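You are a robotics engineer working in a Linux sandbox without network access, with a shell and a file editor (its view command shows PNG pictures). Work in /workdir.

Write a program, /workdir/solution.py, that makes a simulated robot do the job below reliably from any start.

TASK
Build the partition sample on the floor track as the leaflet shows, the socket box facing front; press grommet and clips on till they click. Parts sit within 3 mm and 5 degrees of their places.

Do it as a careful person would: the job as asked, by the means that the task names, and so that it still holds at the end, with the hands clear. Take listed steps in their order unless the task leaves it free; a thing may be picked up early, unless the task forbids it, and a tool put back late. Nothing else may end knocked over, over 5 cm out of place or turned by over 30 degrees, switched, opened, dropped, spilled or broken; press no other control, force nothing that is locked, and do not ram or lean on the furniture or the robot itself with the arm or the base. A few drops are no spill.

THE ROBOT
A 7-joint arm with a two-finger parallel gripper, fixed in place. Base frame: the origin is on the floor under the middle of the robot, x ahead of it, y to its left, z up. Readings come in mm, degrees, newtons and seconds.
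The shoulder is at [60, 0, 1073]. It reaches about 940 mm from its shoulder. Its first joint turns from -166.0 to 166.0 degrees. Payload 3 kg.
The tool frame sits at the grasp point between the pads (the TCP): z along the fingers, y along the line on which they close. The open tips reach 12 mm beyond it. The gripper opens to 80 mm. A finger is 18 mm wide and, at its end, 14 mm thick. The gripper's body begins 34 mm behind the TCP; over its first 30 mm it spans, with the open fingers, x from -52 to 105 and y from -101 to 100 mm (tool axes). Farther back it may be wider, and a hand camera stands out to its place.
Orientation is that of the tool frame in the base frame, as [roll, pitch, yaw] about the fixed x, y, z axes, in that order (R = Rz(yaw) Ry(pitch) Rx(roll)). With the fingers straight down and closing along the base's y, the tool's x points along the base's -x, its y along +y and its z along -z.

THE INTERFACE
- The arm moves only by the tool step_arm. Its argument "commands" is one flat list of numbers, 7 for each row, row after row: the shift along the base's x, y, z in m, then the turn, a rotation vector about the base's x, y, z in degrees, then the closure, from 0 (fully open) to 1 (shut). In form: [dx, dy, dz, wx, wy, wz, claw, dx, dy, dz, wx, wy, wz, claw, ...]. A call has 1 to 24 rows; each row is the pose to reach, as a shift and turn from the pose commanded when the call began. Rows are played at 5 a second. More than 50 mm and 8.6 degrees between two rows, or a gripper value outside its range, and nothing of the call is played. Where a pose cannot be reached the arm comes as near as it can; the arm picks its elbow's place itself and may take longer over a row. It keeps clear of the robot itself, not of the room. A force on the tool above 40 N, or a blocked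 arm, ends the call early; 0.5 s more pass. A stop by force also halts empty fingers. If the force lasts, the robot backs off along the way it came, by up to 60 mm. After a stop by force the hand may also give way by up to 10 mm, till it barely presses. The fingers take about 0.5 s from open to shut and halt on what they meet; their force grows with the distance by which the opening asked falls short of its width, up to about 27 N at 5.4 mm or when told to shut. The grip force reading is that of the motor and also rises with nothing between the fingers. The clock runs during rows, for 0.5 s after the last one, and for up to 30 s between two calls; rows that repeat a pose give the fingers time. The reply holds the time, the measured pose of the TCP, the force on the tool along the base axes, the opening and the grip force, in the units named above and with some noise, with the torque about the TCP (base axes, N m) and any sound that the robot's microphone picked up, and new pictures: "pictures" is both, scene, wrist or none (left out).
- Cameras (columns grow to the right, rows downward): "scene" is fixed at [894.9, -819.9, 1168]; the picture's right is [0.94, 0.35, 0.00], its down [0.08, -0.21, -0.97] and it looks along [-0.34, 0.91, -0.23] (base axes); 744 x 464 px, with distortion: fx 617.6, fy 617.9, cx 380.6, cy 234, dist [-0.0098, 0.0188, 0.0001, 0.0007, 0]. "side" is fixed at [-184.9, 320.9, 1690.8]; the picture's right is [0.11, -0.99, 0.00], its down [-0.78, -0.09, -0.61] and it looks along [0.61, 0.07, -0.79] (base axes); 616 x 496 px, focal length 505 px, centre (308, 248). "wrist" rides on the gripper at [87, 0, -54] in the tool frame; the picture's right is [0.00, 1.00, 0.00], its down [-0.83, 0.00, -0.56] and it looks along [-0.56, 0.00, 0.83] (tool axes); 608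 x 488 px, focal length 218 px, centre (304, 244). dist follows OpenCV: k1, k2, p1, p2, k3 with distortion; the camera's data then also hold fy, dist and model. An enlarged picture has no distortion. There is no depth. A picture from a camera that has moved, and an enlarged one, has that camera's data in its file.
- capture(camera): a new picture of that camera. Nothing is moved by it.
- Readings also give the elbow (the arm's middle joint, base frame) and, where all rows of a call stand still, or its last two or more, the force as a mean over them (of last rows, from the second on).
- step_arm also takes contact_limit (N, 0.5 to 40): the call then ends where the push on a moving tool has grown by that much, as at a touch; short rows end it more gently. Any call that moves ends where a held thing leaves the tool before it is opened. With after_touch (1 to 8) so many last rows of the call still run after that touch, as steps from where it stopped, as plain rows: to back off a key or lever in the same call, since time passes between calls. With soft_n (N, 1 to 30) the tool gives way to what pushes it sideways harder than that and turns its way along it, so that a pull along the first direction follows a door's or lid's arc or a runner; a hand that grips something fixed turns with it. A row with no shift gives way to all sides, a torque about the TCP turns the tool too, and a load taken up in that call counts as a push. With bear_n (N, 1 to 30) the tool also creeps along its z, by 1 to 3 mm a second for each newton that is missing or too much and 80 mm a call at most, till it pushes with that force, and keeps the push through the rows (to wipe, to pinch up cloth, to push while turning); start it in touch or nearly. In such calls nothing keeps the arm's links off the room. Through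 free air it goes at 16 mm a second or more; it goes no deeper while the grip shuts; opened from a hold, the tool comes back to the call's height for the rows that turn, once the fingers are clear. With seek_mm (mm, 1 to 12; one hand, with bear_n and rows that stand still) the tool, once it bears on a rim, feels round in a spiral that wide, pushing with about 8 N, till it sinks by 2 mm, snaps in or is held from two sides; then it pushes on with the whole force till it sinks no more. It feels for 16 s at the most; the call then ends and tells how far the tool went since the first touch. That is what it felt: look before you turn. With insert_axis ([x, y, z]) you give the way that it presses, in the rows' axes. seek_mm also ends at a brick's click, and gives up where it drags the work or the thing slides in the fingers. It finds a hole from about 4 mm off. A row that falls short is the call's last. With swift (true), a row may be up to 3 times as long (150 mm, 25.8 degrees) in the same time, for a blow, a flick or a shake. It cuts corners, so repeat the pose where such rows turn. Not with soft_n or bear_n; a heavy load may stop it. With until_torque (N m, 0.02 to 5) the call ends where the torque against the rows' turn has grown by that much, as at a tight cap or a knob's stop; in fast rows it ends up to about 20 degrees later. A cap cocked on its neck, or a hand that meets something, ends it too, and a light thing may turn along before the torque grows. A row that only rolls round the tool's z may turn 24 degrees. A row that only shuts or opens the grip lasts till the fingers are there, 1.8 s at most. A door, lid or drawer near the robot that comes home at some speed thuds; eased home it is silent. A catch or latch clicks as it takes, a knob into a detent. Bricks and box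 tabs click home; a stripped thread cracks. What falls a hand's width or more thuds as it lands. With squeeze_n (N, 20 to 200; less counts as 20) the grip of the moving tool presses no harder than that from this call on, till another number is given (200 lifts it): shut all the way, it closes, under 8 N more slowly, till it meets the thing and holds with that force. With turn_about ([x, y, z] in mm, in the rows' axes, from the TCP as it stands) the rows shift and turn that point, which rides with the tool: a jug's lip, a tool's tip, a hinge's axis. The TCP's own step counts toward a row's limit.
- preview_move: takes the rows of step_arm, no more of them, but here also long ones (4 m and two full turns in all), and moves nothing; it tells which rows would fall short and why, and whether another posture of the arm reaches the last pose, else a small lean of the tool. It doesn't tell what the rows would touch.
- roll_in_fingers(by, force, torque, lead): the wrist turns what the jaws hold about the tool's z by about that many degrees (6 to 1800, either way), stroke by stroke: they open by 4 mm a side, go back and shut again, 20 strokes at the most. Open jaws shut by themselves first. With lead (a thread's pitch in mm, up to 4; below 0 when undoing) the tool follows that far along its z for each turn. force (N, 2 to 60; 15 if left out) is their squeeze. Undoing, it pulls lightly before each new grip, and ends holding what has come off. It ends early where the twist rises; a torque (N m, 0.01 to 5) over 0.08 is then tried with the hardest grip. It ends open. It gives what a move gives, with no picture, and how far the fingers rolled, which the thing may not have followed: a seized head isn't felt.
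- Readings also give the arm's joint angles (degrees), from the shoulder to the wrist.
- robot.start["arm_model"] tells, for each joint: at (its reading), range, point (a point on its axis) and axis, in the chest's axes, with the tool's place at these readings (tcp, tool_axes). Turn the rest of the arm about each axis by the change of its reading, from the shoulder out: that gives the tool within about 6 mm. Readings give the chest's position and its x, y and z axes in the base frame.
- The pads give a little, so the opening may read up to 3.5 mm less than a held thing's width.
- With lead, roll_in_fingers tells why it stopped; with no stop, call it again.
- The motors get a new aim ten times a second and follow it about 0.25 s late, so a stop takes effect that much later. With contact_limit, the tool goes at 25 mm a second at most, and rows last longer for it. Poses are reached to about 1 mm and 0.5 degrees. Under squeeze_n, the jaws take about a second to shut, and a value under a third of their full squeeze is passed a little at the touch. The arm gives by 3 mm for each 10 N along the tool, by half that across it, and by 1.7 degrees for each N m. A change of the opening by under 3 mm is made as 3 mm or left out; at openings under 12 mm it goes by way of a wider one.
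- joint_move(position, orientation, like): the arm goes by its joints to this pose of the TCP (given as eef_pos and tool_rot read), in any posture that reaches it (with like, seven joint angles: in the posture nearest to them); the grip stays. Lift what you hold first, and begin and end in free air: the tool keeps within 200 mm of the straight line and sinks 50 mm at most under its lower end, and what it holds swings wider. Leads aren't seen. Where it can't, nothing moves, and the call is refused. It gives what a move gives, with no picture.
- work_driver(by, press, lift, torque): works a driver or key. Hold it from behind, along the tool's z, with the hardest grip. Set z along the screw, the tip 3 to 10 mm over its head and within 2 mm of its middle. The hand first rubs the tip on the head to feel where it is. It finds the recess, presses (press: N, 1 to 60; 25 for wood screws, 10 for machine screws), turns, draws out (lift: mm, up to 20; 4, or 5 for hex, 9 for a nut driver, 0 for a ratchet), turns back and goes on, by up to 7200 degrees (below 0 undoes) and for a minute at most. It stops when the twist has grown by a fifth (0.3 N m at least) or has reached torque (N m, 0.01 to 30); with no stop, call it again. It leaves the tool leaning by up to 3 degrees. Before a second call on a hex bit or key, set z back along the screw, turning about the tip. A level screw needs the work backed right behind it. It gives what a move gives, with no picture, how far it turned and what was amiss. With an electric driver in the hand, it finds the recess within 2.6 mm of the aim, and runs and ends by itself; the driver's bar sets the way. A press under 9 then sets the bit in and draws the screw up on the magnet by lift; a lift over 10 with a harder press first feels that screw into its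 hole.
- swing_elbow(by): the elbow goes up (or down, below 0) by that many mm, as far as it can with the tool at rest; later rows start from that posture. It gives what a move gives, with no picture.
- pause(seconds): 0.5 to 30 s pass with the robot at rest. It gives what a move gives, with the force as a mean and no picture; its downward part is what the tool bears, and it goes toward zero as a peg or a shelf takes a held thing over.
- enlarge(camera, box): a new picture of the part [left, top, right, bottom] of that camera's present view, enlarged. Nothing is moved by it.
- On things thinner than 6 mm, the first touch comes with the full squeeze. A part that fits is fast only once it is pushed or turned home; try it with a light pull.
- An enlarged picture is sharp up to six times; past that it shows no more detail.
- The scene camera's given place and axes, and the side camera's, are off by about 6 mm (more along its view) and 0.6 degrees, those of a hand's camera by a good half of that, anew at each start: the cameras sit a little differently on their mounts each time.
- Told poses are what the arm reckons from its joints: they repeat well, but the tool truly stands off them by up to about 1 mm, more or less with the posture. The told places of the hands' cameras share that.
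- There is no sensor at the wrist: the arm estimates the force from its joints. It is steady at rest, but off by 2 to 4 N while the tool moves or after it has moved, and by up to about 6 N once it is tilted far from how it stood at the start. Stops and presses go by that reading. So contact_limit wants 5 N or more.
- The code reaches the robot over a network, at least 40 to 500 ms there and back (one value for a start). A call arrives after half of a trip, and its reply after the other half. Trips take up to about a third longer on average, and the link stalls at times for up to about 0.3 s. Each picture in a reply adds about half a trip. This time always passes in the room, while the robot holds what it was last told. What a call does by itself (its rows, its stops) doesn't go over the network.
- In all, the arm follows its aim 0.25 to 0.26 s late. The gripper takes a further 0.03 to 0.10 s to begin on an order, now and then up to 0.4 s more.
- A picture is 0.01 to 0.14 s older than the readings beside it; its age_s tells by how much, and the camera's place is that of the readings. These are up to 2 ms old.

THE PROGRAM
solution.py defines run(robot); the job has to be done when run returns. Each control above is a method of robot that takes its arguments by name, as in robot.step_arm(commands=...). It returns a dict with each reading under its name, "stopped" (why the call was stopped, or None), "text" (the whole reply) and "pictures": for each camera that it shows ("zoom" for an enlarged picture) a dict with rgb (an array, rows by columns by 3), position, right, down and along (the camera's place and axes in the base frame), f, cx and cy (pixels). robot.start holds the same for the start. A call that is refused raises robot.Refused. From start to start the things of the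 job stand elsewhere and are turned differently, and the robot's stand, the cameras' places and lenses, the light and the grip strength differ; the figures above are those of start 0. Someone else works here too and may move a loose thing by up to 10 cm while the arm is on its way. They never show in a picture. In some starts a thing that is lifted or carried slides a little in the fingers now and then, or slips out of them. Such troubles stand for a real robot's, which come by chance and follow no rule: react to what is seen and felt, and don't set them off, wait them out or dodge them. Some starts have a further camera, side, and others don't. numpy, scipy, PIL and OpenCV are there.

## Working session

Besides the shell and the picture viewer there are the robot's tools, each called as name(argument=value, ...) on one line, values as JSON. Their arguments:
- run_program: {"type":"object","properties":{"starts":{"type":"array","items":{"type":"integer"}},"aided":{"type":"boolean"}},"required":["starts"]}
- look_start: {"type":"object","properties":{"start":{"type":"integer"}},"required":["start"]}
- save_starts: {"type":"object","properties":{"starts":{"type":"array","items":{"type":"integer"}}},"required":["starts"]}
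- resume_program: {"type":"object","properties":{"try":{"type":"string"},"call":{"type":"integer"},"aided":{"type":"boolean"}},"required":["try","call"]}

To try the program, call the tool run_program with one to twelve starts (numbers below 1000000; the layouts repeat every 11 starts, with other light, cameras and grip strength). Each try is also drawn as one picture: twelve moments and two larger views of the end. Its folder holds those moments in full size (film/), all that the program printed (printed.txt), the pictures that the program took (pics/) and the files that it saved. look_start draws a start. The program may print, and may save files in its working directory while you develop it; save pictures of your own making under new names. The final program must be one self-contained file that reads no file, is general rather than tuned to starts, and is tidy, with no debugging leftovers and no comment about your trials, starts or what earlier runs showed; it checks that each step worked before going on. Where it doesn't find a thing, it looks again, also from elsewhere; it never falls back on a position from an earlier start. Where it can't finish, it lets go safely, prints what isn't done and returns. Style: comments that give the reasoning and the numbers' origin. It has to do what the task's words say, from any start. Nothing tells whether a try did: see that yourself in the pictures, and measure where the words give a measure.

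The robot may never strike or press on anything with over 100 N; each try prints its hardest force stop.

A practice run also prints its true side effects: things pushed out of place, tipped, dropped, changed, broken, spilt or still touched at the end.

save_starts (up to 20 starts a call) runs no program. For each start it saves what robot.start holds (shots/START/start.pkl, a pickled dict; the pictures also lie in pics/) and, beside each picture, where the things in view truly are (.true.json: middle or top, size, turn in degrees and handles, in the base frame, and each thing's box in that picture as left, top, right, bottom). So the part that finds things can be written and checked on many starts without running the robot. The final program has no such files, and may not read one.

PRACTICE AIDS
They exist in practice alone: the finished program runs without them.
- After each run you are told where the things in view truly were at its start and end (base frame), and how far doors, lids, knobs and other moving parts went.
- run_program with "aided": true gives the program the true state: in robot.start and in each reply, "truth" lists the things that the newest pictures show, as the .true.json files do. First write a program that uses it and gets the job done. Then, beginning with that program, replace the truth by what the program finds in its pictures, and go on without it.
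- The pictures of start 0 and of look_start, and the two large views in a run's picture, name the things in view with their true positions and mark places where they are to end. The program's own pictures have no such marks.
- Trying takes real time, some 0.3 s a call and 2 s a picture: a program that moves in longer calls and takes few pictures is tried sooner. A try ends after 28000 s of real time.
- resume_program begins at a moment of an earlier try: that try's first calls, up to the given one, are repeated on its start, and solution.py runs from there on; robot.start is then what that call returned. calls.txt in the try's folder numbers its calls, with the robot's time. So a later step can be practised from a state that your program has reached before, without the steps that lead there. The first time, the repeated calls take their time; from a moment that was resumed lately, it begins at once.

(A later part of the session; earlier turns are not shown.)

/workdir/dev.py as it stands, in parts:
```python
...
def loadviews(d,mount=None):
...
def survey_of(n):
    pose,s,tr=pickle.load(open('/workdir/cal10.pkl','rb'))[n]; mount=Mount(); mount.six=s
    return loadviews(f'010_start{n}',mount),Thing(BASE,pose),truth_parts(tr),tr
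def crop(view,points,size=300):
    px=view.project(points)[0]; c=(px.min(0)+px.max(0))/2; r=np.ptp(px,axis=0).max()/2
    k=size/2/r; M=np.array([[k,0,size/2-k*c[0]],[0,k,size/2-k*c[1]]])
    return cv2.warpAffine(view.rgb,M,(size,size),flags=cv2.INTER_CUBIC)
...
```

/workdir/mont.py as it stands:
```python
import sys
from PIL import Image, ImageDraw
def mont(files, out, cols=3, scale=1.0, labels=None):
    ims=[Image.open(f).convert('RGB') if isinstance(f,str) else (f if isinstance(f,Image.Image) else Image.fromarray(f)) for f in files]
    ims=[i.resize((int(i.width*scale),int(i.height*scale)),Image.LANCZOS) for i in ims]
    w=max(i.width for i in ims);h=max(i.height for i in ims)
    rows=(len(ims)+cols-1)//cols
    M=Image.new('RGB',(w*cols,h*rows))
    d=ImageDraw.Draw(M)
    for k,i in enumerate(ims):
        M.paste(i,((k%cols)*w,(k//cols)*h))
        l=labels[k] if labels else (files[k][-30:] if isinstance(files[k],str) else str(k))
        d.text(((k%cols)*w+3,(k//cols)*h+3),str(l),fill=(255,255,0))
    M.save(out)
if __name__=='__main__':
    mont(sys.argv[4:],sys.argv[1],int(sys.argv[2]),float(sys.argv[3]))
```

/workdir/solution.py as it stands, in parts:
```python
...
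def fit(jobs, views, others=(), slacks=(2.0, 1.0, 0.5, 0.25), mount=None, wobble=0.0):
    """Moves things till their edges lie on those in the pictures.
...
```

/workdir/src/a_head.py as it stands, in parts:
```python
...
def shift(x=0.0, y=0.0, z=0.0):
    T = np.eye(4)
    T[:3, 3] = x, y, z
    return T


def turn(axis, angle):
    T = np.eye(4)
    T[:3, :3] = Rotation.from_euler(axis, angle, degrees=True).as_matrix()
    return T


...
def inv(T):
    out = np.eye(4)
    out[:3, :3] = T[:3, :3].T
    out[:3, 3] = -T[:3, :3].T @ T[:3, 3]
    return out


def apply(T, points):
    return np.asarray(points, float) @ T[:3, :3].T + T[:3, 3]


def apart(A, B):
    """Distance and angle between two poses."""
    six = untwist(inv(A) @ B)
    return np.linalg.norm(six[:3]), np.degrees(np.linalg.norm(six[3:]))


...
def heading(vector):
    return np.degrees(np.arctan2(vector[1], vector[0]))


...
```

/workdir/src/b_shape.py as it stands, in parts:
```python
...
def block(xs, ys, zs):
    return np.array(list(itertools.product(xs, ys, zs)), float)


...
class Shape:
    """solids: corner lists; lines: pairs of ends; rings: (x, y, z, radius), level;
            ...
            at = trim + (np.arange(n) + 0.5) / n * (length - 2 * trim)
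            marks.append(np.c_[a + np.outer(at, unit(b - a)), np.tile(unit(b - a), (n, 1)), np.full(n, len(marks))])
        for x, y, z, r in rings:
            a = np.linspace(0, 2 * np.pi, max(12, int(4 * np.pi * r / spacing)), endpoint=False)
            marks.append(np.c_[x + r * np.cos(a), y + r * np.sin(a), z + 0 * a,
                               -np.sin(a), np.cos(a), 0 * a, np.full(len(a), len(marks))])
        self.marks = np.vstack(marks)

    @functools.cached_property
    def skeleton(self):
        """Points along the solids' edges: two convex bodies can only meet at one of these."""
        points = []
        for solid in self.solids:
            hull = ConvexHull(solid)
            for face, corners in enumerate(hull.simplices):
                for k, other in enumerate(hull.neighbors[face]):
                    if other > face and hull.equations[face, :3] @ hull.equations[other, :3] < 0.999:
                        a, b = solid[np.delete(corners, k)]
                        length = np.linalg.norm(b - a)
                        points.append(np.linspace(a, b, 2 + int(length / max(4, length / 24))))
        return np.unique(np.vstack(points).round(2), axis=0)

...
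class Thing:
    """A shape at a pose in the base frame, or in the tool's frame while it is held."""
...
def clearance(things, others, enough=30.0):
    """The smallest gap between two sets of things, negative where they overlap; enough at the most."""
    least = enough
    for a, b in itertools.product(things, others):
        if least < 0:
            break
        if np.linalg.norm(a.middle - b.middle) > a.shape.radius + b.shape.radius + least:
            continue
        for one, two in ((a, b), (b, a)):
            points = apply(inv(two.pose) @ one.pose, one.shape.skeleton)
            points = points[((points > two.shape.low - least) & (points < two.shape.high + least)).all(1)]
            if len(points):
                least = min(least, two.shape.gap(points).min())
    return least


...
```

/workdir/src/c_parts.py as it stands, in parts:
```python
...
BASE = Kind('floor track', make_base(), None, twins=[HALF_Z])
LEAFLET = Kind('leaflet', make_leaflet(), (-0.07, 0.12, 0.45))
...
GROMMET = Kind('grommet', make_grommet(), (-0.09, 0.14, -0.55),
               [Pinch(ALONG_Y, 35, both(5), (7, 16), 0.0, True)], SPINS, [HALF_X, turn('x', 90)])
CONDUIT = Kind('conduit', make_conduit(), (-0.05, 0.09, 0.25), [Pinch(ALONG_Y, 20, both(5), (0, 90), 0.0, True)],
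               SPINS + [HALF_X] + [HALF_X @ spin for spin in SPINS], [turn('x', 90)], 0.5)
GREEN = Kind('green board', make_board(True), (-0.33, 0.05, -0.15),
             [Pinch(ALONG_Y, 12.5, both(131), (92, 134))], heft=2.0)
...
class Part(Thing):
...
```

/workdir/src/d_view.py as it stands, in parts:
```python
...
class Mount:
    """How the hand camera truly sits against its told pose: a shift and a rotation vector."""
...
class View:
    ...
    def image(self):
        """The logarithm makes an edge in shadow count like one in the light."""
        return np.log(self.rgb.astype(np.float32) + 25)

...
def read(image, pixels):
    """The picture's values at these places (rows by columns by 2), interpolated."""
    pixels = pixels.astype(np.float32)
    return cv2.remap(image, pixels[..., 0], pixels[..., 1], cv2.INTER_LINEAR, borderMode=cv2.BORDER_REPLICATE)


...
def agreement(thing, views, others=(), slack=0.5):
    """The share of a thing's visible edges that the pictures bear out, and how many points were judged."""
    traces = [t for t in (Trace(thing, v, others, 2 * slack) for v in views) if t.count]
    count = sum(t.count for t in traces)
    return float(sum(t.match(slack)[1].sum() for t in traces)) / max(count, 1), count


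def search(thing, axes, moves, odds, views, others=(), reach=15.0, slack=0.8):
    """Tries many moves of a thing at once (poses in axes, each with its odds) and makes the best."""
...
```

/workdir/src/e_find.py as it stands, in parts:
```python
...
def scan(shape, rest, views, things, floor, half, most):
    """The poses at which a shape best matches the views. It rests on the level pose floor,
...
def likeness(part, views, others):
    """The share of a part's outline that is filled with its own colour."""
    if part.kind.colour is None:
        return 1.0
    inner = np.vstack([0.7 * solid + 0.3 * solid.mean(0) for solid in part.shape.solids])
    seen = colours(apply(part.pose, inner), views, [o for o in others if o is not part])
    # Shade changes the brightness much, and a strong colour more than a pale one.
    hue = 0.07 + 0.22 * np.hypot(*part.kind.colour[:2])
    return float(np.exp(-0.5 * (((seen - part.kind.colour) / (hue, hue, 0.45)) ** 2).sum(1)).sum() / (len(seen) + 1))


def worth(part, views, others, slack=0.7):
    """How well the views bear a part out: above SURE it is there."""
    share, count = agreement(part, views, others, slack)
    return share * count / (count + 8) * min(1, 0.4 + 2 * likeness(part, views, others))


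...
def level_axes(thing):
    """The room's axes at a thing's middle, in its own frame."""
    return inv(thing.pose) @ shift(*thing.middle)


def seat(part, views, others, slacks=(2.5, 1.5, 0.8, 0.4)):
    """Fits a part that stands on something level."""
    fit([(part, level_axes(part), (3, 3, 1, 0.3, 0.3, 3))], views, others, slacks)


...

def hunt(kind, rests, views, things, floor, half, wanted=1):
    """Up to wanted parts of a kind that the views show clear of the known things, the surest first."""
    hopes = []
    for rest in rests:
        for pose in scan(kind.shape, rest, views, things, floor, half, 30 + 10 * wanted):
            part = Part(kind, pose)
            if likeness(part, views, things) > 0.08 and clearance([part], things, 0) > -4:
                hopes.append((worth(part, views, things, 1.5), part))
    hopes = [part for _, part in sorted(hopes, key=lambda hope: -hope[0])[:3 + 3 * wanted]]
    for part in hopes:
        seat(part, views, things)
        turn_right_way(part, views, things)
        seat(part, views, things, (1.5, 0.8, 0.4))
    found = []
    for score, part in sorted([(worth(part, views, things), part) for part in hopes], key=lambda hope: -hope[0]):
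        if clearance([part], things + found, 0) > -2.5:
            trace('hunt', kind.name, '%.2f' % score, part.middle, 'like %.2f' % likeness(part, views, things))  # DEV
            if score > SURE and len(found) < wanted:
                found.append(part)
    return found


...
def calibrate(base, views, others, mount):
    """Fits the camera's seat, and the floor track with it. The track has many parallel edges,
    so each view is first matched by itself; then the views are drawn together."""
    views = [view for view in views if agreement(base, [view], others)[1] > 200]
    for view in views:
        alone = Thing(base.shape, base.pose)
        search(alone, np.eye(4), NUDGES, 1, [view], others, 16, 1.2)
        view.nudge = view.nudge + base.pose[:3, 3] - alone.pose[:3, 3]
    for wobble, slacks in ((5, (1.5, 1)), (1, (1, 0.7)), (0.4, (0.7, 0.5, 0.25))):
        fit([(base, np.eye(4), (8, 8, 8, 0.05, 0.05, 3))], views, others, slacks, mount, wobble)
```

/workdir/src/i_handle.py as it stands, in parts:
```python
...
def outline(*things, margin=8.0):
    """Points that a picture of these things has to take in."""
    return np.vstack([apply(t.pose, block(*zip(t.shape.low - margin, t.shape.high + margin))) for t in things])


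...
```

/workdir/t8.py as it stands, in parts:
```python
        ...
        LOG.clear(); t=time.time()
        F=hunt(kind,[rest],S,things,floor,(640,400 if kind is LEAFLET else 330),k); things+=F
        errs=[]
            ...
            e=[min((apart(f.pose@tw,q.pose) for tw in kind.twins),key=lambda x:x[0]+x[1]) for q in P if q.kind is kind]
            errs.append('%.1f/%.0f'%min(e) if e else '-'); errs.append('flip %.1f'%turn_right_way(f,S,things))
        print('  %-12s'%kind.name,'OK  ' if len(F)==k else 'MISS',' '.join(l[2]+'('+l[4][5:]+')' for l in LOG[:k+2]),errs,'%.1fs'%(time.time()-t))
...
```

```bash
cd /workdir && python3 - <<'E'
s=open('src/e_find.py').read()
s=s.replace("""        for pose in scan(kind.shape, rest, views, things, floor, half, 30 + 10 * wanted):
            part = Part(kind, pose)
            if likeness(part, views, things) > 0.08 and clearance([part], things, 0) > -4:
                hopes.append((worth(part, views, things, 1.5), part))
""","""        parts = (Part(kind, pose) for pose in scan(kind.shape, rest, views, things, floor, half, 300))
        parts = (part for part in parts if likeness(part, views, things) > 0.08 and has_room(part, things))
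        hopes += [(worth(part, views, things, 1.5), part) for part in itertools.islice(parts, 20 + 10 * wanted)]
""")
s=s.replace("""        if clearance([part], things + found, 0) > -2.5:""","""        if has_room(part, things + found):""")
s=s.replace("""def hunt(""","""def has_room(part, things):
    \"\"\"False for a part that would cut through a known thing, or share its edges with one of its kind.\"\"\"
    alike = [Thing(t.shape.hull, t.pose) for t in things if t.shape is part.shape]
    return min(clearance([part], things, -4), clearance([Thing(part.shape.hull, part.pose)], alike, -4)) >= -4


def hunt(""")
s=s.replace("""    inner = np.vstack([0.7 * solid + 0.3 * solid.mean(0) for solid in part.shape.solids])""","""    inner = np.vstack([share * solid + (1 - share) * solid.mean(0) for solid in part.shape.solids for share in (0.4, 0.8)])""")
open('src/e_find.py','w').write(s)
s=open('src/b_shape.py').read()
s=s.replace("""    @functools.cached_property
    def skeleton(self):""","""    @functools.cached_property
    def hull(self):
        return Shape([self.corners])

    @functools.cached_property
    def skeleton(self):""")
s=s.replace("""    \"\"\"The smallest gap between two sets of things, negative where they overlap; enough at the most.\"\"\"
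    least = enough
    for a, b in itertools.product(things, others):
        if least < 0:
            break
        if np.linalg.norm(a.middle - b.middle) > a.shape.radius + b.shape.radius + least:
            continue
        for one, two in ((a, b), (b, a)):
            points = apply(inv(two.pose) @ one.pose, one.shape.skeleton)
            points = points[((points > two.shape.low - least) & (points < two.shape.high + least)).all(1)]""","""    \"\"\"The smallest gap between two sets of things, negative where they overlap; enough at the most.\"\"\"
    least = enough
    for a, b in itertools.product(things, others):
        if least < min(enough, 0):
            break
        if np.linalg.norm(a.middle - b.middle) > a.shape.radius + b.shape.radius + least:
            continue
        for one, two in ((a, b), (b, a)):
            points = apply(inv(two.pose) @ one.pose, one.shape.skeleton)
            points = points[((points > two.shape.low - least) & (points < two.shape.high + least)).all(1)]""")
open('src/b_shape.py','w').write(s)
E
(python3 t8.py 0 1 2 3 4 7 > v/o1.txt 2>&1 &  python3 t8.py 8 9 10 16 17 > v/o2.txt 2>&1; wait); cat v/o1.txt v/o2.txt | python3 -c "
import sys,re
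for l in sys.stdin:
    l=l.rstrip()
    if 'start' in l or 'cal ' in l: print(re.sub(r'\(0\.(\d\d)\d+',r'(.\1',l)[:130]); continue
    print(re.sub(r'\(0\.\d+\)|flip |\'| \d+\.\ds$','',l).replace('   ',' '),end='|')
"
```

```text
start 0 base ['0.73', '0.39', '0.35'] [array([ -0.71,  -1.92,  -1.38,   0.64,   0.16, 179.88])] 0.6s
  cal [410.06 411.91 757.52] [ 0.46  1.64 -0.06 -0.2  -0.02 -0.12] (.73, 3528)
  leaflet  OK 0.90 0.56 0.54 [-, 19.8]|  green board  OK 0.75 0.41 0.24 [2.1/0, 4.0]|  pink board OK 0.79 0.18 0.14 [3.7/180, 8.8]|  head track OK 0.75 [2.6/0, 5.3]|  wool   OK 0.67 0.32 0.31 [1.5/1, inf]|  box    OK 0.67 [1.7/1, 3.4]|  conduit  OK 0.67 0.35 0.30 [2.2/0, inf]|  stud   OK 0.60 0.60 0.59 0.35 0.32 [3.7/1, 4.8, 2.4/0, 2.5, 2.7/2, 2.0]|  clip   OK 0.76 0.75 0.50 0.47 [1.8/1, 13.0, 2.7/1, 10.8]|  grommet  OK 0.72 0.46 0.42 [2.6/0, inf]|  cal [410.73 410.81 757.36] [-0.18  1.89 -0.17 -0.11 -0.07 -0.22] (.79, 7061) 32s
start 1 base ['0.77', '0.37'] [array([ 4.75, -3.98,  5.85,  0.27, -0.09,  0.07])] 0.5s
  cal [249.66 530.69 758.73] [ 4.97 -0.06  5.85 -0.05  0.02  0.25] (.80, 3667)
  leaflet  OK 0.87 0.55 0.48 [-, 20.1]|  green board  OK 0.81 0.41 0.35 [1.8/0, 4.2]|  pink board OK 0.86 0.27 0.20 [2.7/180, 8.4]|  head track OK 0.84 [2.2/0, 6.0]|  wool   OK 0.66 0.34 0.29 [1.6/0, inf]|  box    OK 0.62 [0.5/0, 6.0]|  conduit  OK 0.68 0.38 0.38 [2.2/15, inf]|  stud   OK 0.64 0.64 0.61 0.37 0.36 [2.1/0, 4.6, 2.8/1, 6.6, 1.3/1, 7.2]|  clip   OK 0.84 0.81 0.47 0.45 [1.4/0, 13.5, 2.4/1, 14.1]|  grommet  OK 0.69 0.55 0.40 [1.6/14, inf]|  cal [250.2  530.6  757.39] [3.93 0.6  6.85 0.13 0.1  0.18] (.82, 7163) 30s
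start 2 base ['0.73', '0.41', '0.38'] [array([-2.16,  1.98, -1.49,  0.27,  0.56,  0.18])] 0.5s
  cal [ 554.25 -341.53  755.92] [-0.95 -0.57  0.07 -0.21 -0.13 -0.01] (.73, 3503)
  leaflet  OK 0.60 0.58 0.29 [-, 11.1]|  green board  OK 0.77 0.35 0.24 [3.5/0, 7.1]|  pink board OK 0.78 0.32 0.27 [3.4/180, 4.7]|  head track OK 0.75 [3.4/1, 6.6]|  wool   OK 0.69 0.30 0.29 [5.8/1, inf]|  box    OK 0.56 0.17 [4.9/1, 5.3]|  conduit  OK 0.64 0.42 0.36 [4.2/7, inf]|  stud   OK 0.63 0.60 0.58 0.41 0.34 [3.8/1, 7.1, 2.7/3, 4.2, 4.0/1, 7.0]|  clip   OK 0.73 0.68 0.46 0.41 [5.8/1, 11.3, 5.6/1, 9.3]|  grommet  OK 0.60 0.42 0.41 [4.5/14, inf]|  cal [ 552.14 -339.47  757.21] [ 0.88  0.59 -1.65  0.21 -0.33 -0.08] (.78, 6998) 30s
start 3 base ['0.75', '0.44', '0.40'] [array([ 1.59,  0.43,  4.27, -0.13, -0.13,  0.01])] 0.6s
  cal [409.96 480.58 758.1 ] [ 0.12 -4.21  1.52 -0.36  0.17  0.13] (.76, 3460)
  leaflet  OK 0.67 0.48 0.24 [-, 14.9]|  green board  OK 0.79 0.79 0.38 [0.5/0, 4.5]|  pink board OK 0.82 0.14 [1.2/0, 1.6]|  head track OK 0.74 [0.2/1, 4.9]|  wool   OK 0.69 0.33 0.33 [1.4/1, inf]|  box    OK 0.59 [1.2/1, 6.0]|  conduit  OK 0.65 0.39 0.34 [0.4/0, inf]|  stud   OK 0.65 0.64 0.58 0.36 0.29 [3.0/1, 4.5, 2.3/0, 6.8, 2.1/1, 4.9]|  clip   OK 0.81 0.79 0.55 0.48 [1.4/0, 13.7, 0.5/0, 13.4]|  grommet  OK 0.73 0.61 0.45 [0.9/2, inf]|  cal [409.81 480.7  757.14] [ 0.16 -3.02  2.6  -0.14  0.18  0.16] (.80, 6897) 31s
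start 4 base ['0.73'] [array([ 2.1 , -1.11, -0.31, -0.31, -0.01,  0.08])] 0.6s
  cal [483.63 551.26 759.09] [-0.99 -0.07 -0.06 -0.36  0.09  0.1 ] (.76, 3249)
  leaflet  OK 0.84 0.45 0.25 [-, 20.1]|  green board  OK 0.79 0.41 0.19 [3.2/0, 4.9]|  pink board OK 0.84 0.21 0.19 [3.5/180, 0.3]|  head track OK 0.81 [3.4/0, 4.9]|  wool   OK 0.64 0.32 0.25 [2.9/1, inf]|  box    OK 0.58 [3.5/1, 6.5]|  conduit  OK 0.67 0.57 0.33 [4.1/15, inf]|  stud   OK 0.64 0.63 0.60 0.33 0.30 [3.2/1, 5.7, 4.4/0, 2.9, 4.7/0, 7.9]|  clip   OK 0.77 0.72 0.55 0.52 [3.0/1, 13.9, 3.1/1, 8.7]|  grommet  OK 0.75 0.48 0.47 [3.3/14, inf]|  cal [480.85 551.66 757.01] [ 1.72 -1.41  0.5  -0.21  0.02  0.11] (.81, 6683) 32s
start 7 base ['0.75', '0.45', '0.37'] [array([  1.98,  -2.  ,  -2.09,  -0.  ,   0.49, 179.74])] 0.6s
  cal [478.47  99.71 756.57] [-0.29  1.76 -0.79  0.03  0.23 -0.09] (.75, 3225)
  leaflet  OK 0.88 0.71 0.61 [-, 19.1]|  green board  OK 0.80 0.80 0.37 [1.3/0, 3.5]|  pink board OK 0.83 0.83 0.26 [0.8/180, 2.6]|  head track OK 0.85 [1.9/1, 7.4]|  wool   OK 0.68 0.31 0.30 [2.6/1, inf]|  box    OK 0.62 0.26 0.25 [2.1/1, 4.0]|  conduit  OK 0.72 0.39 0.37 [1.7/0, inf]|  stud   OK 0.70 0.68 0.67 0.46 0.37 [1.1/1, 7.6, 3.1/0, 4.6, 2.7/2, 2.5]|  clip   OK 0.81 0.80 0.50 0.44 [1.3/0, 11.8, 1.9/1, 13.6]|  grommet  OK 0.69 0.41 0.40 [2.1/8, inf]|  cal [480.05  99.06 757.19] [-0.82  2.97 -0.95 -0.03  0.21 -0.11] (.80, 6728) 31s
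start 8 base ['0.63'] [array([ 1.4 , -2.23, -2.18,  0.82, -0.1 , -1.34])] 0.6s
  cal [333.01 555.61 728.51] [ 10.22 -16.3   21.06  -0.24  -0.23   0.42] (.52, 3190)
  leaflet  OK 0.57 0.48 0.28 [-, 11.0]|  green board  MISS 0.45 0.27 0.22 []|  pink board MISS 0.42 0.35 0.20 []|  head track MISS 0.43 0.35 0.34 []|  wool   MISS 0.48 0.26 0.23 []|  box    MISS 0.46 0.24 0.23 []|  conduit  OK 0.52 0.37 0.36 [28.2/9, inf]|  stud   MISS 0.59 0.48 0.38 0.38 0.32 [33.6/1, 6.9]|  clip   MISS 0.50 0.47 0.38 0.30 []|  grommet  OK 0.52 0.36 0.33 [29.0/1, inf]|  cal [335.8  551.99 750.34] [ 3.91 -2.61  2.45  0.25  0.01  0.47] (.76, 6756) 27s
start 9 base ['0.74', '0.36', '0.36', '0.35'] [array([  -0.78,   -8.39,    1.95,    0.06,    0.05, -179.93])] 0.6s
  cal [339.21 480.91 756.21] [ 0.13  1.06  5.98 -0.53 -0.1  -0.02] (.74, 3404)
  leaflet  OK 0.69 0.33 0.28 [-, 13.0]|  green board  OK 0.77 0.49 0.22 [1.4/0, 5.8]|  pink board OK 0.79 0.20 0.19 [1.1/180, 3.5]|  head track OK 0.77 [1.1/1, 5.6]|  wool   OK 0.67 0.23 0.20 [2.4/1, inf]|  box    OK 0.58 [2.8/1, 6.5]|  conduit  OK 0.65 0.43 0.34 [0.8/0, inf]|  stud   OK 0.67 0.62 0.58 0.48 0.31 [3.2/1, 6.7, 3.6/1, 5.0, 0.3/0, 4.2]|  clip   OK 0.77 0.77 0.45 0.44 [1.1/0, 12.0, 1.0/0, 13.6]|  grommet  OK 0.65 0.51 0.40 [0.8/7, inf]|  cal [338.44 480.77 756.68] [ 0.27  2.92  5.51 -0.25 -0.07  0.04] (.79, 6780) 30s
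start 10 base ['0.51'] [array([ 1.42, -0.29,  2.08,  1.15, -0.03, -0.68])] 0.5s
  cal [338.62 547.39 758.58] [  0.33 -16.94  -7.69  -1.15  -0.16  -0.25] (.74, 3214)
  leaflet  MISS 0.48 0.47 0.34 []|  green board  OK 0.60 0.39 0.27 [4.3/180, 5.9]|  pink board OK 0.74 0.35 0.32 [4.7/180, 11.2]|  head track OK 0.76 [3.8/1, 7.0]|  wool   OK 0.71 0.36 0.29 [5.3/2, inf]|  box    OK 0.64 0.26 [5.4/1, 1.5]|  conduit  OK 0.65 0.40 0.37 [5.7/8, inf]|  stud   OK 0.73 0.67 0.61 0.35 0.34 [3.9/1, 11.8, 4.6/1, 10.7, 3.9/2, 7.7]|  clip   OK 0.77 0.76 0.45 0.16 [4.9/1, 10.5, 4.5/1, 13.7]|  grommet  OK 0.65 0.43 0.36 [5.9/14, inf]|  cal [339.65 549.84 757.16] [ 1.62 -6.5  -3.31  0.01 -0.24 -0.22] (.82, 6439) 28s
start 16 base ['0.56'] [array([ 2.02, -2.9 , -3.27,  1.38, -0.28, -1.9 ])] 0.5s
  cal [483.1  402.84 724.94] [ -4.49 -17.81  22.22  -0.08  -0.17  -0.01] (.48, 3374)
  leaflet  MISS 0.41 0.34 0.31 []|  green board  MISS 0.46 0.23 0.21 []|  pink board MISS 0.44 0.21 0.20 []|  head track MISS 0.45 0.32 0.29 []|  wool   MISS 0.47 0.47 0.32 []|  box    MISS 0.36 0.26 0.25 []|  conduit  MISS 0.50 0.37 0.35 []|  stud   MISS 0.53 0.43 0.32 0.28 0.28 [36.5/1, 5.1]|  clip   MISS 0.58 0.33 0.33 0.29 [30.4/1, 7.9]|  grommet  MISS 0.39 0.34 0.33 []|  cal [481.24 407.95 751.35] [-0.52 -2.49  0.21 -0.05  0.1  -0.41] (.68, 6934) 26s
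start 17 base ['0.77', '0.47', '0.41'] [array([ 1.85,  1.36, -5.93, -0.11, -0.58,  0.02])] 0.6s
  cal [409.08 477.86 755.54] [-0.46 -2.25 -5.37 -0.09  0.13  0.24] (.83, 3502)
  leaflet  OK 0.89 0.48 0.32 [-, 18.9]|  green board  OK 0.87 0.44 0.40 [3.8/0, 5.2]|  pink board OK 0.88 0.43 0.22 [3.7/180, 1.8]|  head track OK 0.90 [3.5/1, 6.6]|  wool   OK 0.73 0.37 0.26 [4.6/1, inf]|  box    OK 0.65 [3.5/1, 2.1]|  conduit  OK 0.72 0.44 0.36 [4.4/0, inf]|  stud   OK 0.73 0.70 0.62 0.41 0.34 [4.3/1, 7.4, 4.4/1, 7.9, 3.9/1, 4.7]|  clip   OK 0.84 0.84 0.48 0.45 [3.9/1, 14.3, 3.6/1, 10.1]|  grommet  OK 0.85 0.53 0.40 [3.6/13, inf]|  cal [411.09 481.13 757.34] [-1.17  2.91 -5.01  0.02  0.32  0.32] (.85, 6969) 32s
```

```bash
cd /workdir && python3 - <<'E'
s=open('src/e_find.py').read()
s=s.replace("""    alike = [Thing(t.shape.hull, t.pose) for t in things if t.shape is part.shape]
    return min(clearance([part], things, -4), clearance([Thing(part.shape.hull, part.pose)], alike, -4)) >= -4
""","""    alike = [Thing(t.shape.core, t.pose) for t in things if t.shape is part.shape]
    return clearance([part], things, -4) >= -4 and clearance([Thing(part.shape.hull, part.pose)], alike, 0) >= 0
""")
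s=s.replace("""def seat(part, views, others, slacks=(2.5, 1.5, 0.8, 0.4)):
    \"\"\"Fits a part that stands on something level.\"\"\"
    fit([(part, level_axes(part), (3, 3, 1, 0.3, 0.3, 3))], views, others, slacks)
""","""def seat(part, views, others):
    \"\"\"Fits a part that stands on something level, within 5 mm of where it is thought to be.\"\"\"
    steps = np.linspace(-5, 5, 9)
    moves = np.array([shift(x, y) @ turn('z', np.degrees(arc / part.shape.radius)) for x, y, arc in block(steps, steps, steps)])
    search(part, level_axes(part), moves, 1, views, others, 9)
    fit([(part, level_axes(part), (2, 2, 1, 0.02, 0.02, 2))], views, others, (1.2, 0.8, 0.4))
""")
s=s.replace("""        seat(part, views, things, (1.5, 0.8, 0.4))
""","""        seat(part, views, things)
""")
s=s.replace("(8, 8, 8, 0.05, 0.05, 3)","(8, 8, 8, 0.01, 0.01, 3)")
s=s.replace("[:3 + 3 * wanted]]","[:2 + 3 * wanted]]")
open('src/e_find.py','w').write(s)
s=open('src/b_shape.py').read()
s=s.replace("""    @functools.cached_property
    def skeleton(self):""","""    @functools.cached_property
    def core(self):
        return Shape([self.middle + 0.8 * (self.corners - self.middle)])

    @functools.cached_property
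    def skeleton(self):""")
open('src/b_shape.py','w').write(s)
s=open('t8.py').read()
s=s.replace("""        F=hunt(kind""","""        if kind is GREEN:
            calibrate(base,V,things,mount); print('  cal',base.pose[:3,3],mount.six*[1,1,1,57.3,57.3,57.3],agreement(base,V,things)); floor=base.pose@shift(z=-18); S=V
        F=hunt(kind""")
s=s.replace("""errs.append('%.1f/%.0f'%min(e) if e else '-')""","""errs.append('%.1f/%.0f'%min(e) if e else '%.0f %.0f %.0f'%(*f.pose[:2,3],heading(f.pose[:3,0])))""")
open('t8.py','w').write(s)
E
cat > fmt.py <<'E'
import sys,re
for l in sys.stdin:
    l=l.rstrip()
    if 'start' in l or 'cal ' in l or 'Error' in l: print(re.sub(r'\(0\.(\d\d)\d+',r'(.\1',l)[:130]); continue
    print(re.sub(r' +',' ',re.sub(r'\(0\.\d+\)|flip |\'| \d+\.\ds$| board| track|, inf|OK|0(?=\.\d\d)','',l)).replace(', inf',''),end='|')
E
(python3 t8.py 0 1 2 3 4 7 > v/o1.txt 2>&1 &  python3 t8.py 8 9 10 16 17 > v/o2.txt 2>&1; wait); cat v/o1.txt v/o2.txt | python3 fmt.py
```

```text
start 0 base ['0.73', '0.39', '0.37'] [array([ -1.09,  -1.93,  -1.38,   0.01,   0.  , 179.78])] 0.8s
  cal [410.43 411.35 757.78] [ 1.    1.44 -0.35 -0.21 -0.14 -0.22] (.75, 3528)
 leaflet .90 .29 [680 576 -41, 19.9]|  cal [410.74 410.79 757.36] [-0.12  1.87 -0.18 -0.12 -0.08 -0.24] (.79, 7082)
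 green .76 .43 [0.9/0, 3.1]| pink .77 .20 [1.6/180, 0.5]| head .79 [1.2/0, 8.1]| wool .66 .26 .26 [1.4/0]| box .67 [1.7/0, 3.8]| conduit .66 .35 .31 [1.0/6]| stud .61 .60 .60 .37 .36 [2.4/2, 2.6, 2.5/1, 4.5, 1.9/0, 2.8]| clip .79 .76 [0.7/1, 20.7, 1.7/0, 14.7]| grommet .73 .42 .39 [1.2/15]|  cal [410.74 410.81 757.36] [-0.15  1.89 -0.17 -0.12 -0.08 -0.23] (.79, 7061) 55s
start 1 base ['0.77', '0.35'] [array([ 4.74, -4.04,  6.07,  0.  , -0.  ,  0.08])] 0.7s
  cal [249.69 530.64 758.61] [ 4.93  0.19  5.96 -0.    0.03  0.25] (.80, 3667)
 leaflet .85 .46 .45 [225 877 -0, 18.5]|  cal [250.19 530.63 757.42] [3.93 0.44 6.78 0.11 0.1  0.18] (.82, 7194)
 green .81 .41 [0.8/0, 3.3]| pink .82 .25 [1.0/180, 0.5]| head .86 [1.1/0, 8.5]| wool .63 .28 .24 [1.5/0]| box .61 [2.3/0, 6.8]| conduit .68 .43 .34 [0.4/8]| stud .64 .62 .60 .34 .30 [1.2/0, 4.4, 1.0/1, 5.4, 0.9/0, 9.0]| clip .84 .81 [0.9/0, 22.6, 0.9/0, 21.3]| grommet .69 .43 .40 [0.5/7]|  cal [250.19 530.62 757.42] [3.93 0.48 6.8  0.11 0.1  0.18] (.82, 7164) 59s
start 2 base ['0.73', '0.35'] [array([-2.87,  1.93, -1.19,  0.  ,  0.  ,  0.05])] 0.8s
  cal [ 551.59 -339.75  755.72] [ 0.46 -2.13 -0.89 -0.03 -0.35 -0.11] (.75, 3501)
 leaflet MISS .33 .32 .23 []|  cal [ 552.14 -339.49  757.22] [ 0.94  0.47 -1.71  0.19 -0.34 -0.09] (.78, 7035)
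 green .76 .40 [0.8/0, 3.7]| pink .79 .12 [1.0/180, 0.1]| head .77 [0.7/0, 8.3]| wool .63 .24 .22 [2.0/0]| box .57 .13 .10 [2.6/0, 5.7]| conduit .61 .36 .34 [1.0/0]| stud .62 .58 .58 .31 .31 [1.5/1, 8.0, 1.0/0, 5.5, 2.8/2, 4.0]| clip .75 .68 [1.1/0, 11.4, 1.5/0, 9.4]| grommet .63 .38 .35 [1.6/1]|  cal [ 552.14 -339.49  757.21] [ 0.92  0.5  -1.69  0.19 -0.34 -0.09] (.78, 6997) 58s
start 3 base ['0.75', '0.45'] [array([ 1.69,  0.39,  4.37, -0.  , -0.  ,  0.05])] 0.7s
  cal [405.77 483.88 763.11] [ 4.69 -2.46 -3.27 -0.59  0.39 -0.23] (.71, 3460)
 leaflet .79 .29 .25 [659 721 -44, 14.6]|  cal [409.48 480.51 757.13] [ 0.03 -2.86  2.51 -0.18  0.28 -0.02] (.78, 6933)
 green .67 .43 [1.6/0, 3.1]| pink .75 [1.8/0, 0.1]| head .75 [0.9/0, 7.4]| wool .60 .33 .19 [1.3/1]| box .58 [2.6/0, 6.8]| conduit .60 .39 .32 [0.4/15]| stud MISS .57 .52 .41 .31 .20 [2.8/1, 4.8, 2.2/0, 5.1]| clip .81 .77 .21 .20 [1.5/0, 18.6, 0.3/0, 20.0]| grommet .73 .42 .40 [1.0/6]|  cal [409.84 480.7  757.15] [ 0.19 -3.21  2.49 -0.17  0.18  0.17] (.80, 6896) 54s
start 4 base ['0.73'] [array([ 2.08, -1.06, -0.47, -0.  ,  0.  ,  0.09])] 0.7s
  cal [484.47 552.43 759.83] [-0.65 -0.53 -0.39 -0.63  0.08  0.11] (.76, 3248)
 leaflet .78 .27 .27 [773 725 -44, 17.3]|  cal [480.88 551.67 757.02] [ 1.69 -1.68  0.38 -0.26  0.02  0.12] (.80, 6731)
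 green .79 .46 .46 [0.6/0, 4.2]| pink .84 .32 [0.6/0, 0.1]| head .82 [0.5/0, 8.1]| wool .57 .30 .24 [2.5/0]| box .55 [2.5/1, 6.5]| conduit .65 .57 .30 [0.6/8]| stud .65 .63 .61 .32 .29 [0.6/0, 4.8, 0.9/0, 11.7, 1.1/0, 2.3]| clip .77 .70 .25 [0.3/0, 18.4, 0.3/1, 9.5]| grommet .74 .50 .45 [0.7/1]|  cal [480.88 551.67 757.02] [ 1.7  -1.64  0.39 -0.25  0.02  0.12] (.81, 6690) 53s
start 7 base ['0.75', '0.37'] [array([  1.96,  -1.97,  -2.24,  -0.  ,   0.01, 179.74])] 0.7s
  cal [477.8   99.63 756.78] [-0.11 -0.65 -1.83 -0.22  0.2  -0.11] (.76, 3225)
 leaflet .86 .42 [812 65 -86, 17.8]|  cal [480.06  99.04 757.2 ] [-0.78  2.86 -1.01 -0.05  0.21 -0.11] (.80, 6766)
 green .80 .40 .15 [0.9/0, 3.1]| pink .82 [1.0/180, 0.5]| head .85 [1.2/0, 8.9]| wool .62 .21 [2.2/0]| box .61 [1.8/0, 4.0]| conduit .70 .35 .33 [1.0/7]| stud .73 .70 .68 .45 .36 [1.0/1, 9.5, 1.7/0, 3.7, 0.6/1, 3.0]| clip .82 .82 .20 [0.6/0, 19.9, 0.6/0, 12.1]| grommet .69 .38 .38 [1.0/10]|  cal [480.07  99.07 757.22] [-0.81  2.84 -1.01 -0.05  0.21 -0.12] (.80, 6728) 55s
start 8 base ['0.76'] [array([ 1.25,  0.84, -2.67, -0.  , -0.  ,  0.33])] 0.8s
  cal [339.12 548.58 755.57] [ 0.07 -2.9  -2.94 -0.06 -0.09  0.28] (.80, 3200)
 leaflet .65 .21 [600 738 -38, 12.1]|  cal [338.91 551.19 756.86] [ 1.73  1.3  -3.    0.2  -0.06  0.33] (.82, 6744)
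 green .81 .45 [0.5/0, 3.9]| pink .85 .14 .12 [0.3/180, 0.1]| head .82 [0.3/0, 8.3]| wool .60 .24 .19 [2.6/2]| box .61 [3.1/0, 6.7]| conduit .66 .36 .35 [1.4/9]| stud .64 .62 .60 .47 .43 [0.8/0, 6.8, 1.2/0, 6.0, 1.0/1, 6.5]| clip .79 .77 .17 [0.8/0, 16.2, 1.3/0, 10.7]| grommet .70 .40 .39 [1.0/9]|  cal [338.9  551.19 756.86] [ 1.68  1.33 -2.98  0.21 -0.05  0.34] (.82, 6712) 56s
start 9 base ['0.74', '0.36', '0.34', '0.34'] [array([  -0.75,   -8.38,    1.92,    0.  ,    0.  , -179.91])] 0.7s
  cal [339.22 480.98 756.16] [ 0.    1.12  6.05 -0.53 -0.08 -0.  ] (.74, 3404)
 leaflet .84 .33 .30 [571 684 -61, 16.2]|  cal [338.46 480.78 756.71] [ 0.33  2.71  5.41 -0.29 -0.08  0.03] (.78, 6945)
 green .76 .37 [1.1/0, 3.5]| pink .75 .15 [1.6/0, 0.1]| head .80 [0.8/0, 6.9]| wool .66 .22 .19 [2.4/0]| box .57 [2.8/0, 6.5]| conduit .64 .27 .26 [1.3/8]| stud .69 .62 .57 .30 .30 [0.7/0, 7.2, 0.9/0, 8.7, 3.5/0, 4.3]| clip .78 .78 [0.4/0, 16.6, 1.0/0, 11.6]| grommet .68 .48 .34 [1.2/5]|  cal [338.46 480.78 756.7 ] [ 0.31  2.76  5.43 -0.28 -0.08  0.03] (.79, 6779) 62s
start 10 base ['0.69'] [array([ 1.16,  6.51,  1.1 , -0.  ,  0.  , -0.29])] 0.8s
  cal [341.23 549.92 756.49] [-0.11 -8.71 -2.61 -0.35 -0.14 -0.2 ] (.77, 3210)
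 leaflet .70 .43 .20 [648 707 -34, 14.2]|  cal [339.68 549.86 757.19] [ 1.57 -6.8  -3.43 -0.03 -0.24 -0.2 ] (.79, 6751)
 green .77 .46 [1.7/0, 3.5]| pink .84 .17 [1.0/180, 0.2]| head .75 [1.5/0, 7.8]| wool .68 .32 .21 [3.1/0]| box .64 [2.6/1, 1.4]| conduit .64 .34 .31 [2.6/3]| stud .74 .66 .60 .33 .29 [1.2/0, 9.3, 1.6/1, 4.2, 2.0/0, 5.4]| clip .80 .79 [2.4/0, 16.8, 2.8/0, 11.0]| grommet .69 .62 .42 [2.4/5]|  cal [339.67 549.85 757.2 ] [ 1.62 -6.67 -3.37 -0.01 -0.24 -0.21] (.82, 6425) 57s
start 16 base ['0.69'] [array([ 1.99,  0.87, -4.19, -0.  , -0.  , -0.2 ])] 0.7s
  cal [478.92 409.23 755.14] [ 1.09 -4.17 -4.24 -0.29  0.08 -0.16] (.69, 3379)
 leaflet .86 .35 .26 [730 548 -32, 20.4]|  cal [480.61 409.53 756.71] [ 0.5   0.74 -4.49  0.08  0.05 -0.19] (.73, 6937)
 green .72 .38 .24 [1.6/0, 3.0]| pink .74 [1.4/180, 0.2]| head .70 .37 [1.1/0, 6.5]| wool .58 .31 .19 [1.1/1]| box .59 [3.0/0, 1.6]| conduit .55 .36 .30 [0.3/15]| stud .58 .55 .54 .31 .27 [2.8/0, 3.8, 1.1/0, 4.9, 3.0/1, 6.0]| clip .69 .67 [0.8/0, 8.5, 0.1/0, 11.5]| grommet .60 .58 .37 [430.8/8]|  cal [480.6  409.53 756.7 ] [ 0.52  0.77 -4.48  0.09  0.04 -0.2 ] (.73, 6916) 46s
start 17 base ['0.77', '0.46'] [array([ 2.15,  1.7 , -6.58, -0.  , -0.01,  0.28])] 0.7s
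  cal [409.75 480.83 756.07] [-0.21 -0.35 -4.69 -0.16  0.28  0.3 ] (.84, 3502)
 leaflet .86 .30 .28 [671 639 -42, 16.8]|  cal [411.08 481.15 757.38] [-1.13  2.88 -5.03  0.02  0.31  0.31] (.85, 7045)
 green .85 .50 .50 [1.1/0, 4.2]| pink .88 .14 [1.2/0, 0.1]| head .90 [1.4/0, 9.0]| wool .64 .30 .25 [2.3/0]| box .65 [1.8/0, 2.0]| conduit .69 .29 .29 [1.6/11]| stud .76 .73 .63 .35 .33 [1.3/0, 7.4, 1.3/0, 10.1, 2.1/1, 3.3]| clip .85 .84 [1.0/1, 10.5, 1.2/0, 18.0]| grommet .84 .54 .43 [1.3/12]|  cal [411.08 481.15 757.37] [-1.14  2.88 -5.02  0.02  0.32  0.31] (.86, 6999) 58s
```

```bash
cd /workdir && cat > t9.py <<'E'
from dev import *
import dev
ims=[]
for n,kind,rest in ((16,GROMMET,np.eye(4)),(10,GROMMET,np.eye(4)),(4,CONDUIT,shift(z=8)),(2,LEAFLET,np.eye(4))):
    mount=Mount(); V=loadviews(f'010_start{n}',mount); _,base,P,tr=survey_of(n); base=Part(BASE,base.pose)
    mount.tint=np.median(np.vstack([v.image[::8,::8].reshape(-1,3) for v in V[1:7]]),axis=0)
    calibrate(base,V,P,mount);calibrate(base,V,P,mount)
    things=[base]+[p for p in P if p.kind is not kind]
    if kind is LEAFLET:
        V=V[:7]; things=[base]; L=Part(LEAFLET,shift(792,-535,740)@turn('z',-148)); seat(L,V,things); print('true leaflet',worth(L,V,things),likeness(L,V,things),has_room(L,things),L.pose[:3,3])
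        S=scan(kind.shape,rest,V,things,base.pose@shift(z=-18),(640,400),300); print([(i,np.round(apart(s,L.pose))) for i,s in enumerate(S) if apart(s,L.pose)[0]<60]); continue
    dev.SURE=.3; F=hunt(kind,[rest],V,things,base.pose@shift(z=-18),(640,330),2)
    for f in F:
        vs=[v for v in V if agreement(f,[v],things)[1]>10][:4]
        ims+=[crop(v,outline(f,margin=25),200) for v in vs]+[np.zeros((200,200,3),np.uint8)]*(4-len(vs))
mont(ims,'v/a.png',8,1)
E
sed -i 's/Thing(BASE,pose)/Part(BASE,pose)/' dev.py; python3 t9.py
```

```text
true leaflet 0.8200665003942973 0.6788889066995244 True [ 792.72 -535.87  742.08]
[(0, array([12.,  1.]))]
grommet 0.37 [369.65 251.9  748.39] like 0.39
hunt grommet 0.35 [ 43.89 663.46 749.55] like 0.67
hunt grommet 0.33 [311.92 127.13 748.34] like 0.81
hunt grommet 0.31 [165.3  579.03 746.12] like 0.58
hunt grommet 0.30 [149.27 571.71 747.57] like 0.42
hunt grommet 0.24 [345.87 608.72 744.35] like 0.41
hunt grommet 0.67 [421.5  642.82 744.38] like 0.56
hunt grommet 0.58 [121.58 515.32 745.83] like 0.25
hunt grommet 0.36 [ 55.26 736.28 744.47] like 0.43
hunt grommet 0.35 [ 54.96 735.92 744.57] like 0.43
hunt grommet 0.35 [ 66.12 590.26 747.52] like 0.61
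hunt grommet 0.35 [ 94.38 590.1  745.35] like 0.46
hunt grommet 0.33 [ 47.39 746.62 745.14] like 0.42
hunt grommet 0.29 [208.89 520.97 743.13] like 0.44
hunt conduit 0.66 [668.11 314.79 793.61] like 0.67
hunt conduit 0.56 [255.64 933.43 792.08] like 0.59
hunt conduit 0.35 [746.67 633.58 791.24] like 0.24
hunt conduit 0.34 [108.96 671.24 793.04] like 0.21
hunt conduit 0.29 [304.54 720.36 791.87] like 0.20
hunt conduit 0.27 [131.73 674.31 792.75] like 0.14
hunt conduit 0.23 [478.91 239.07 792.01] like 0.28
```

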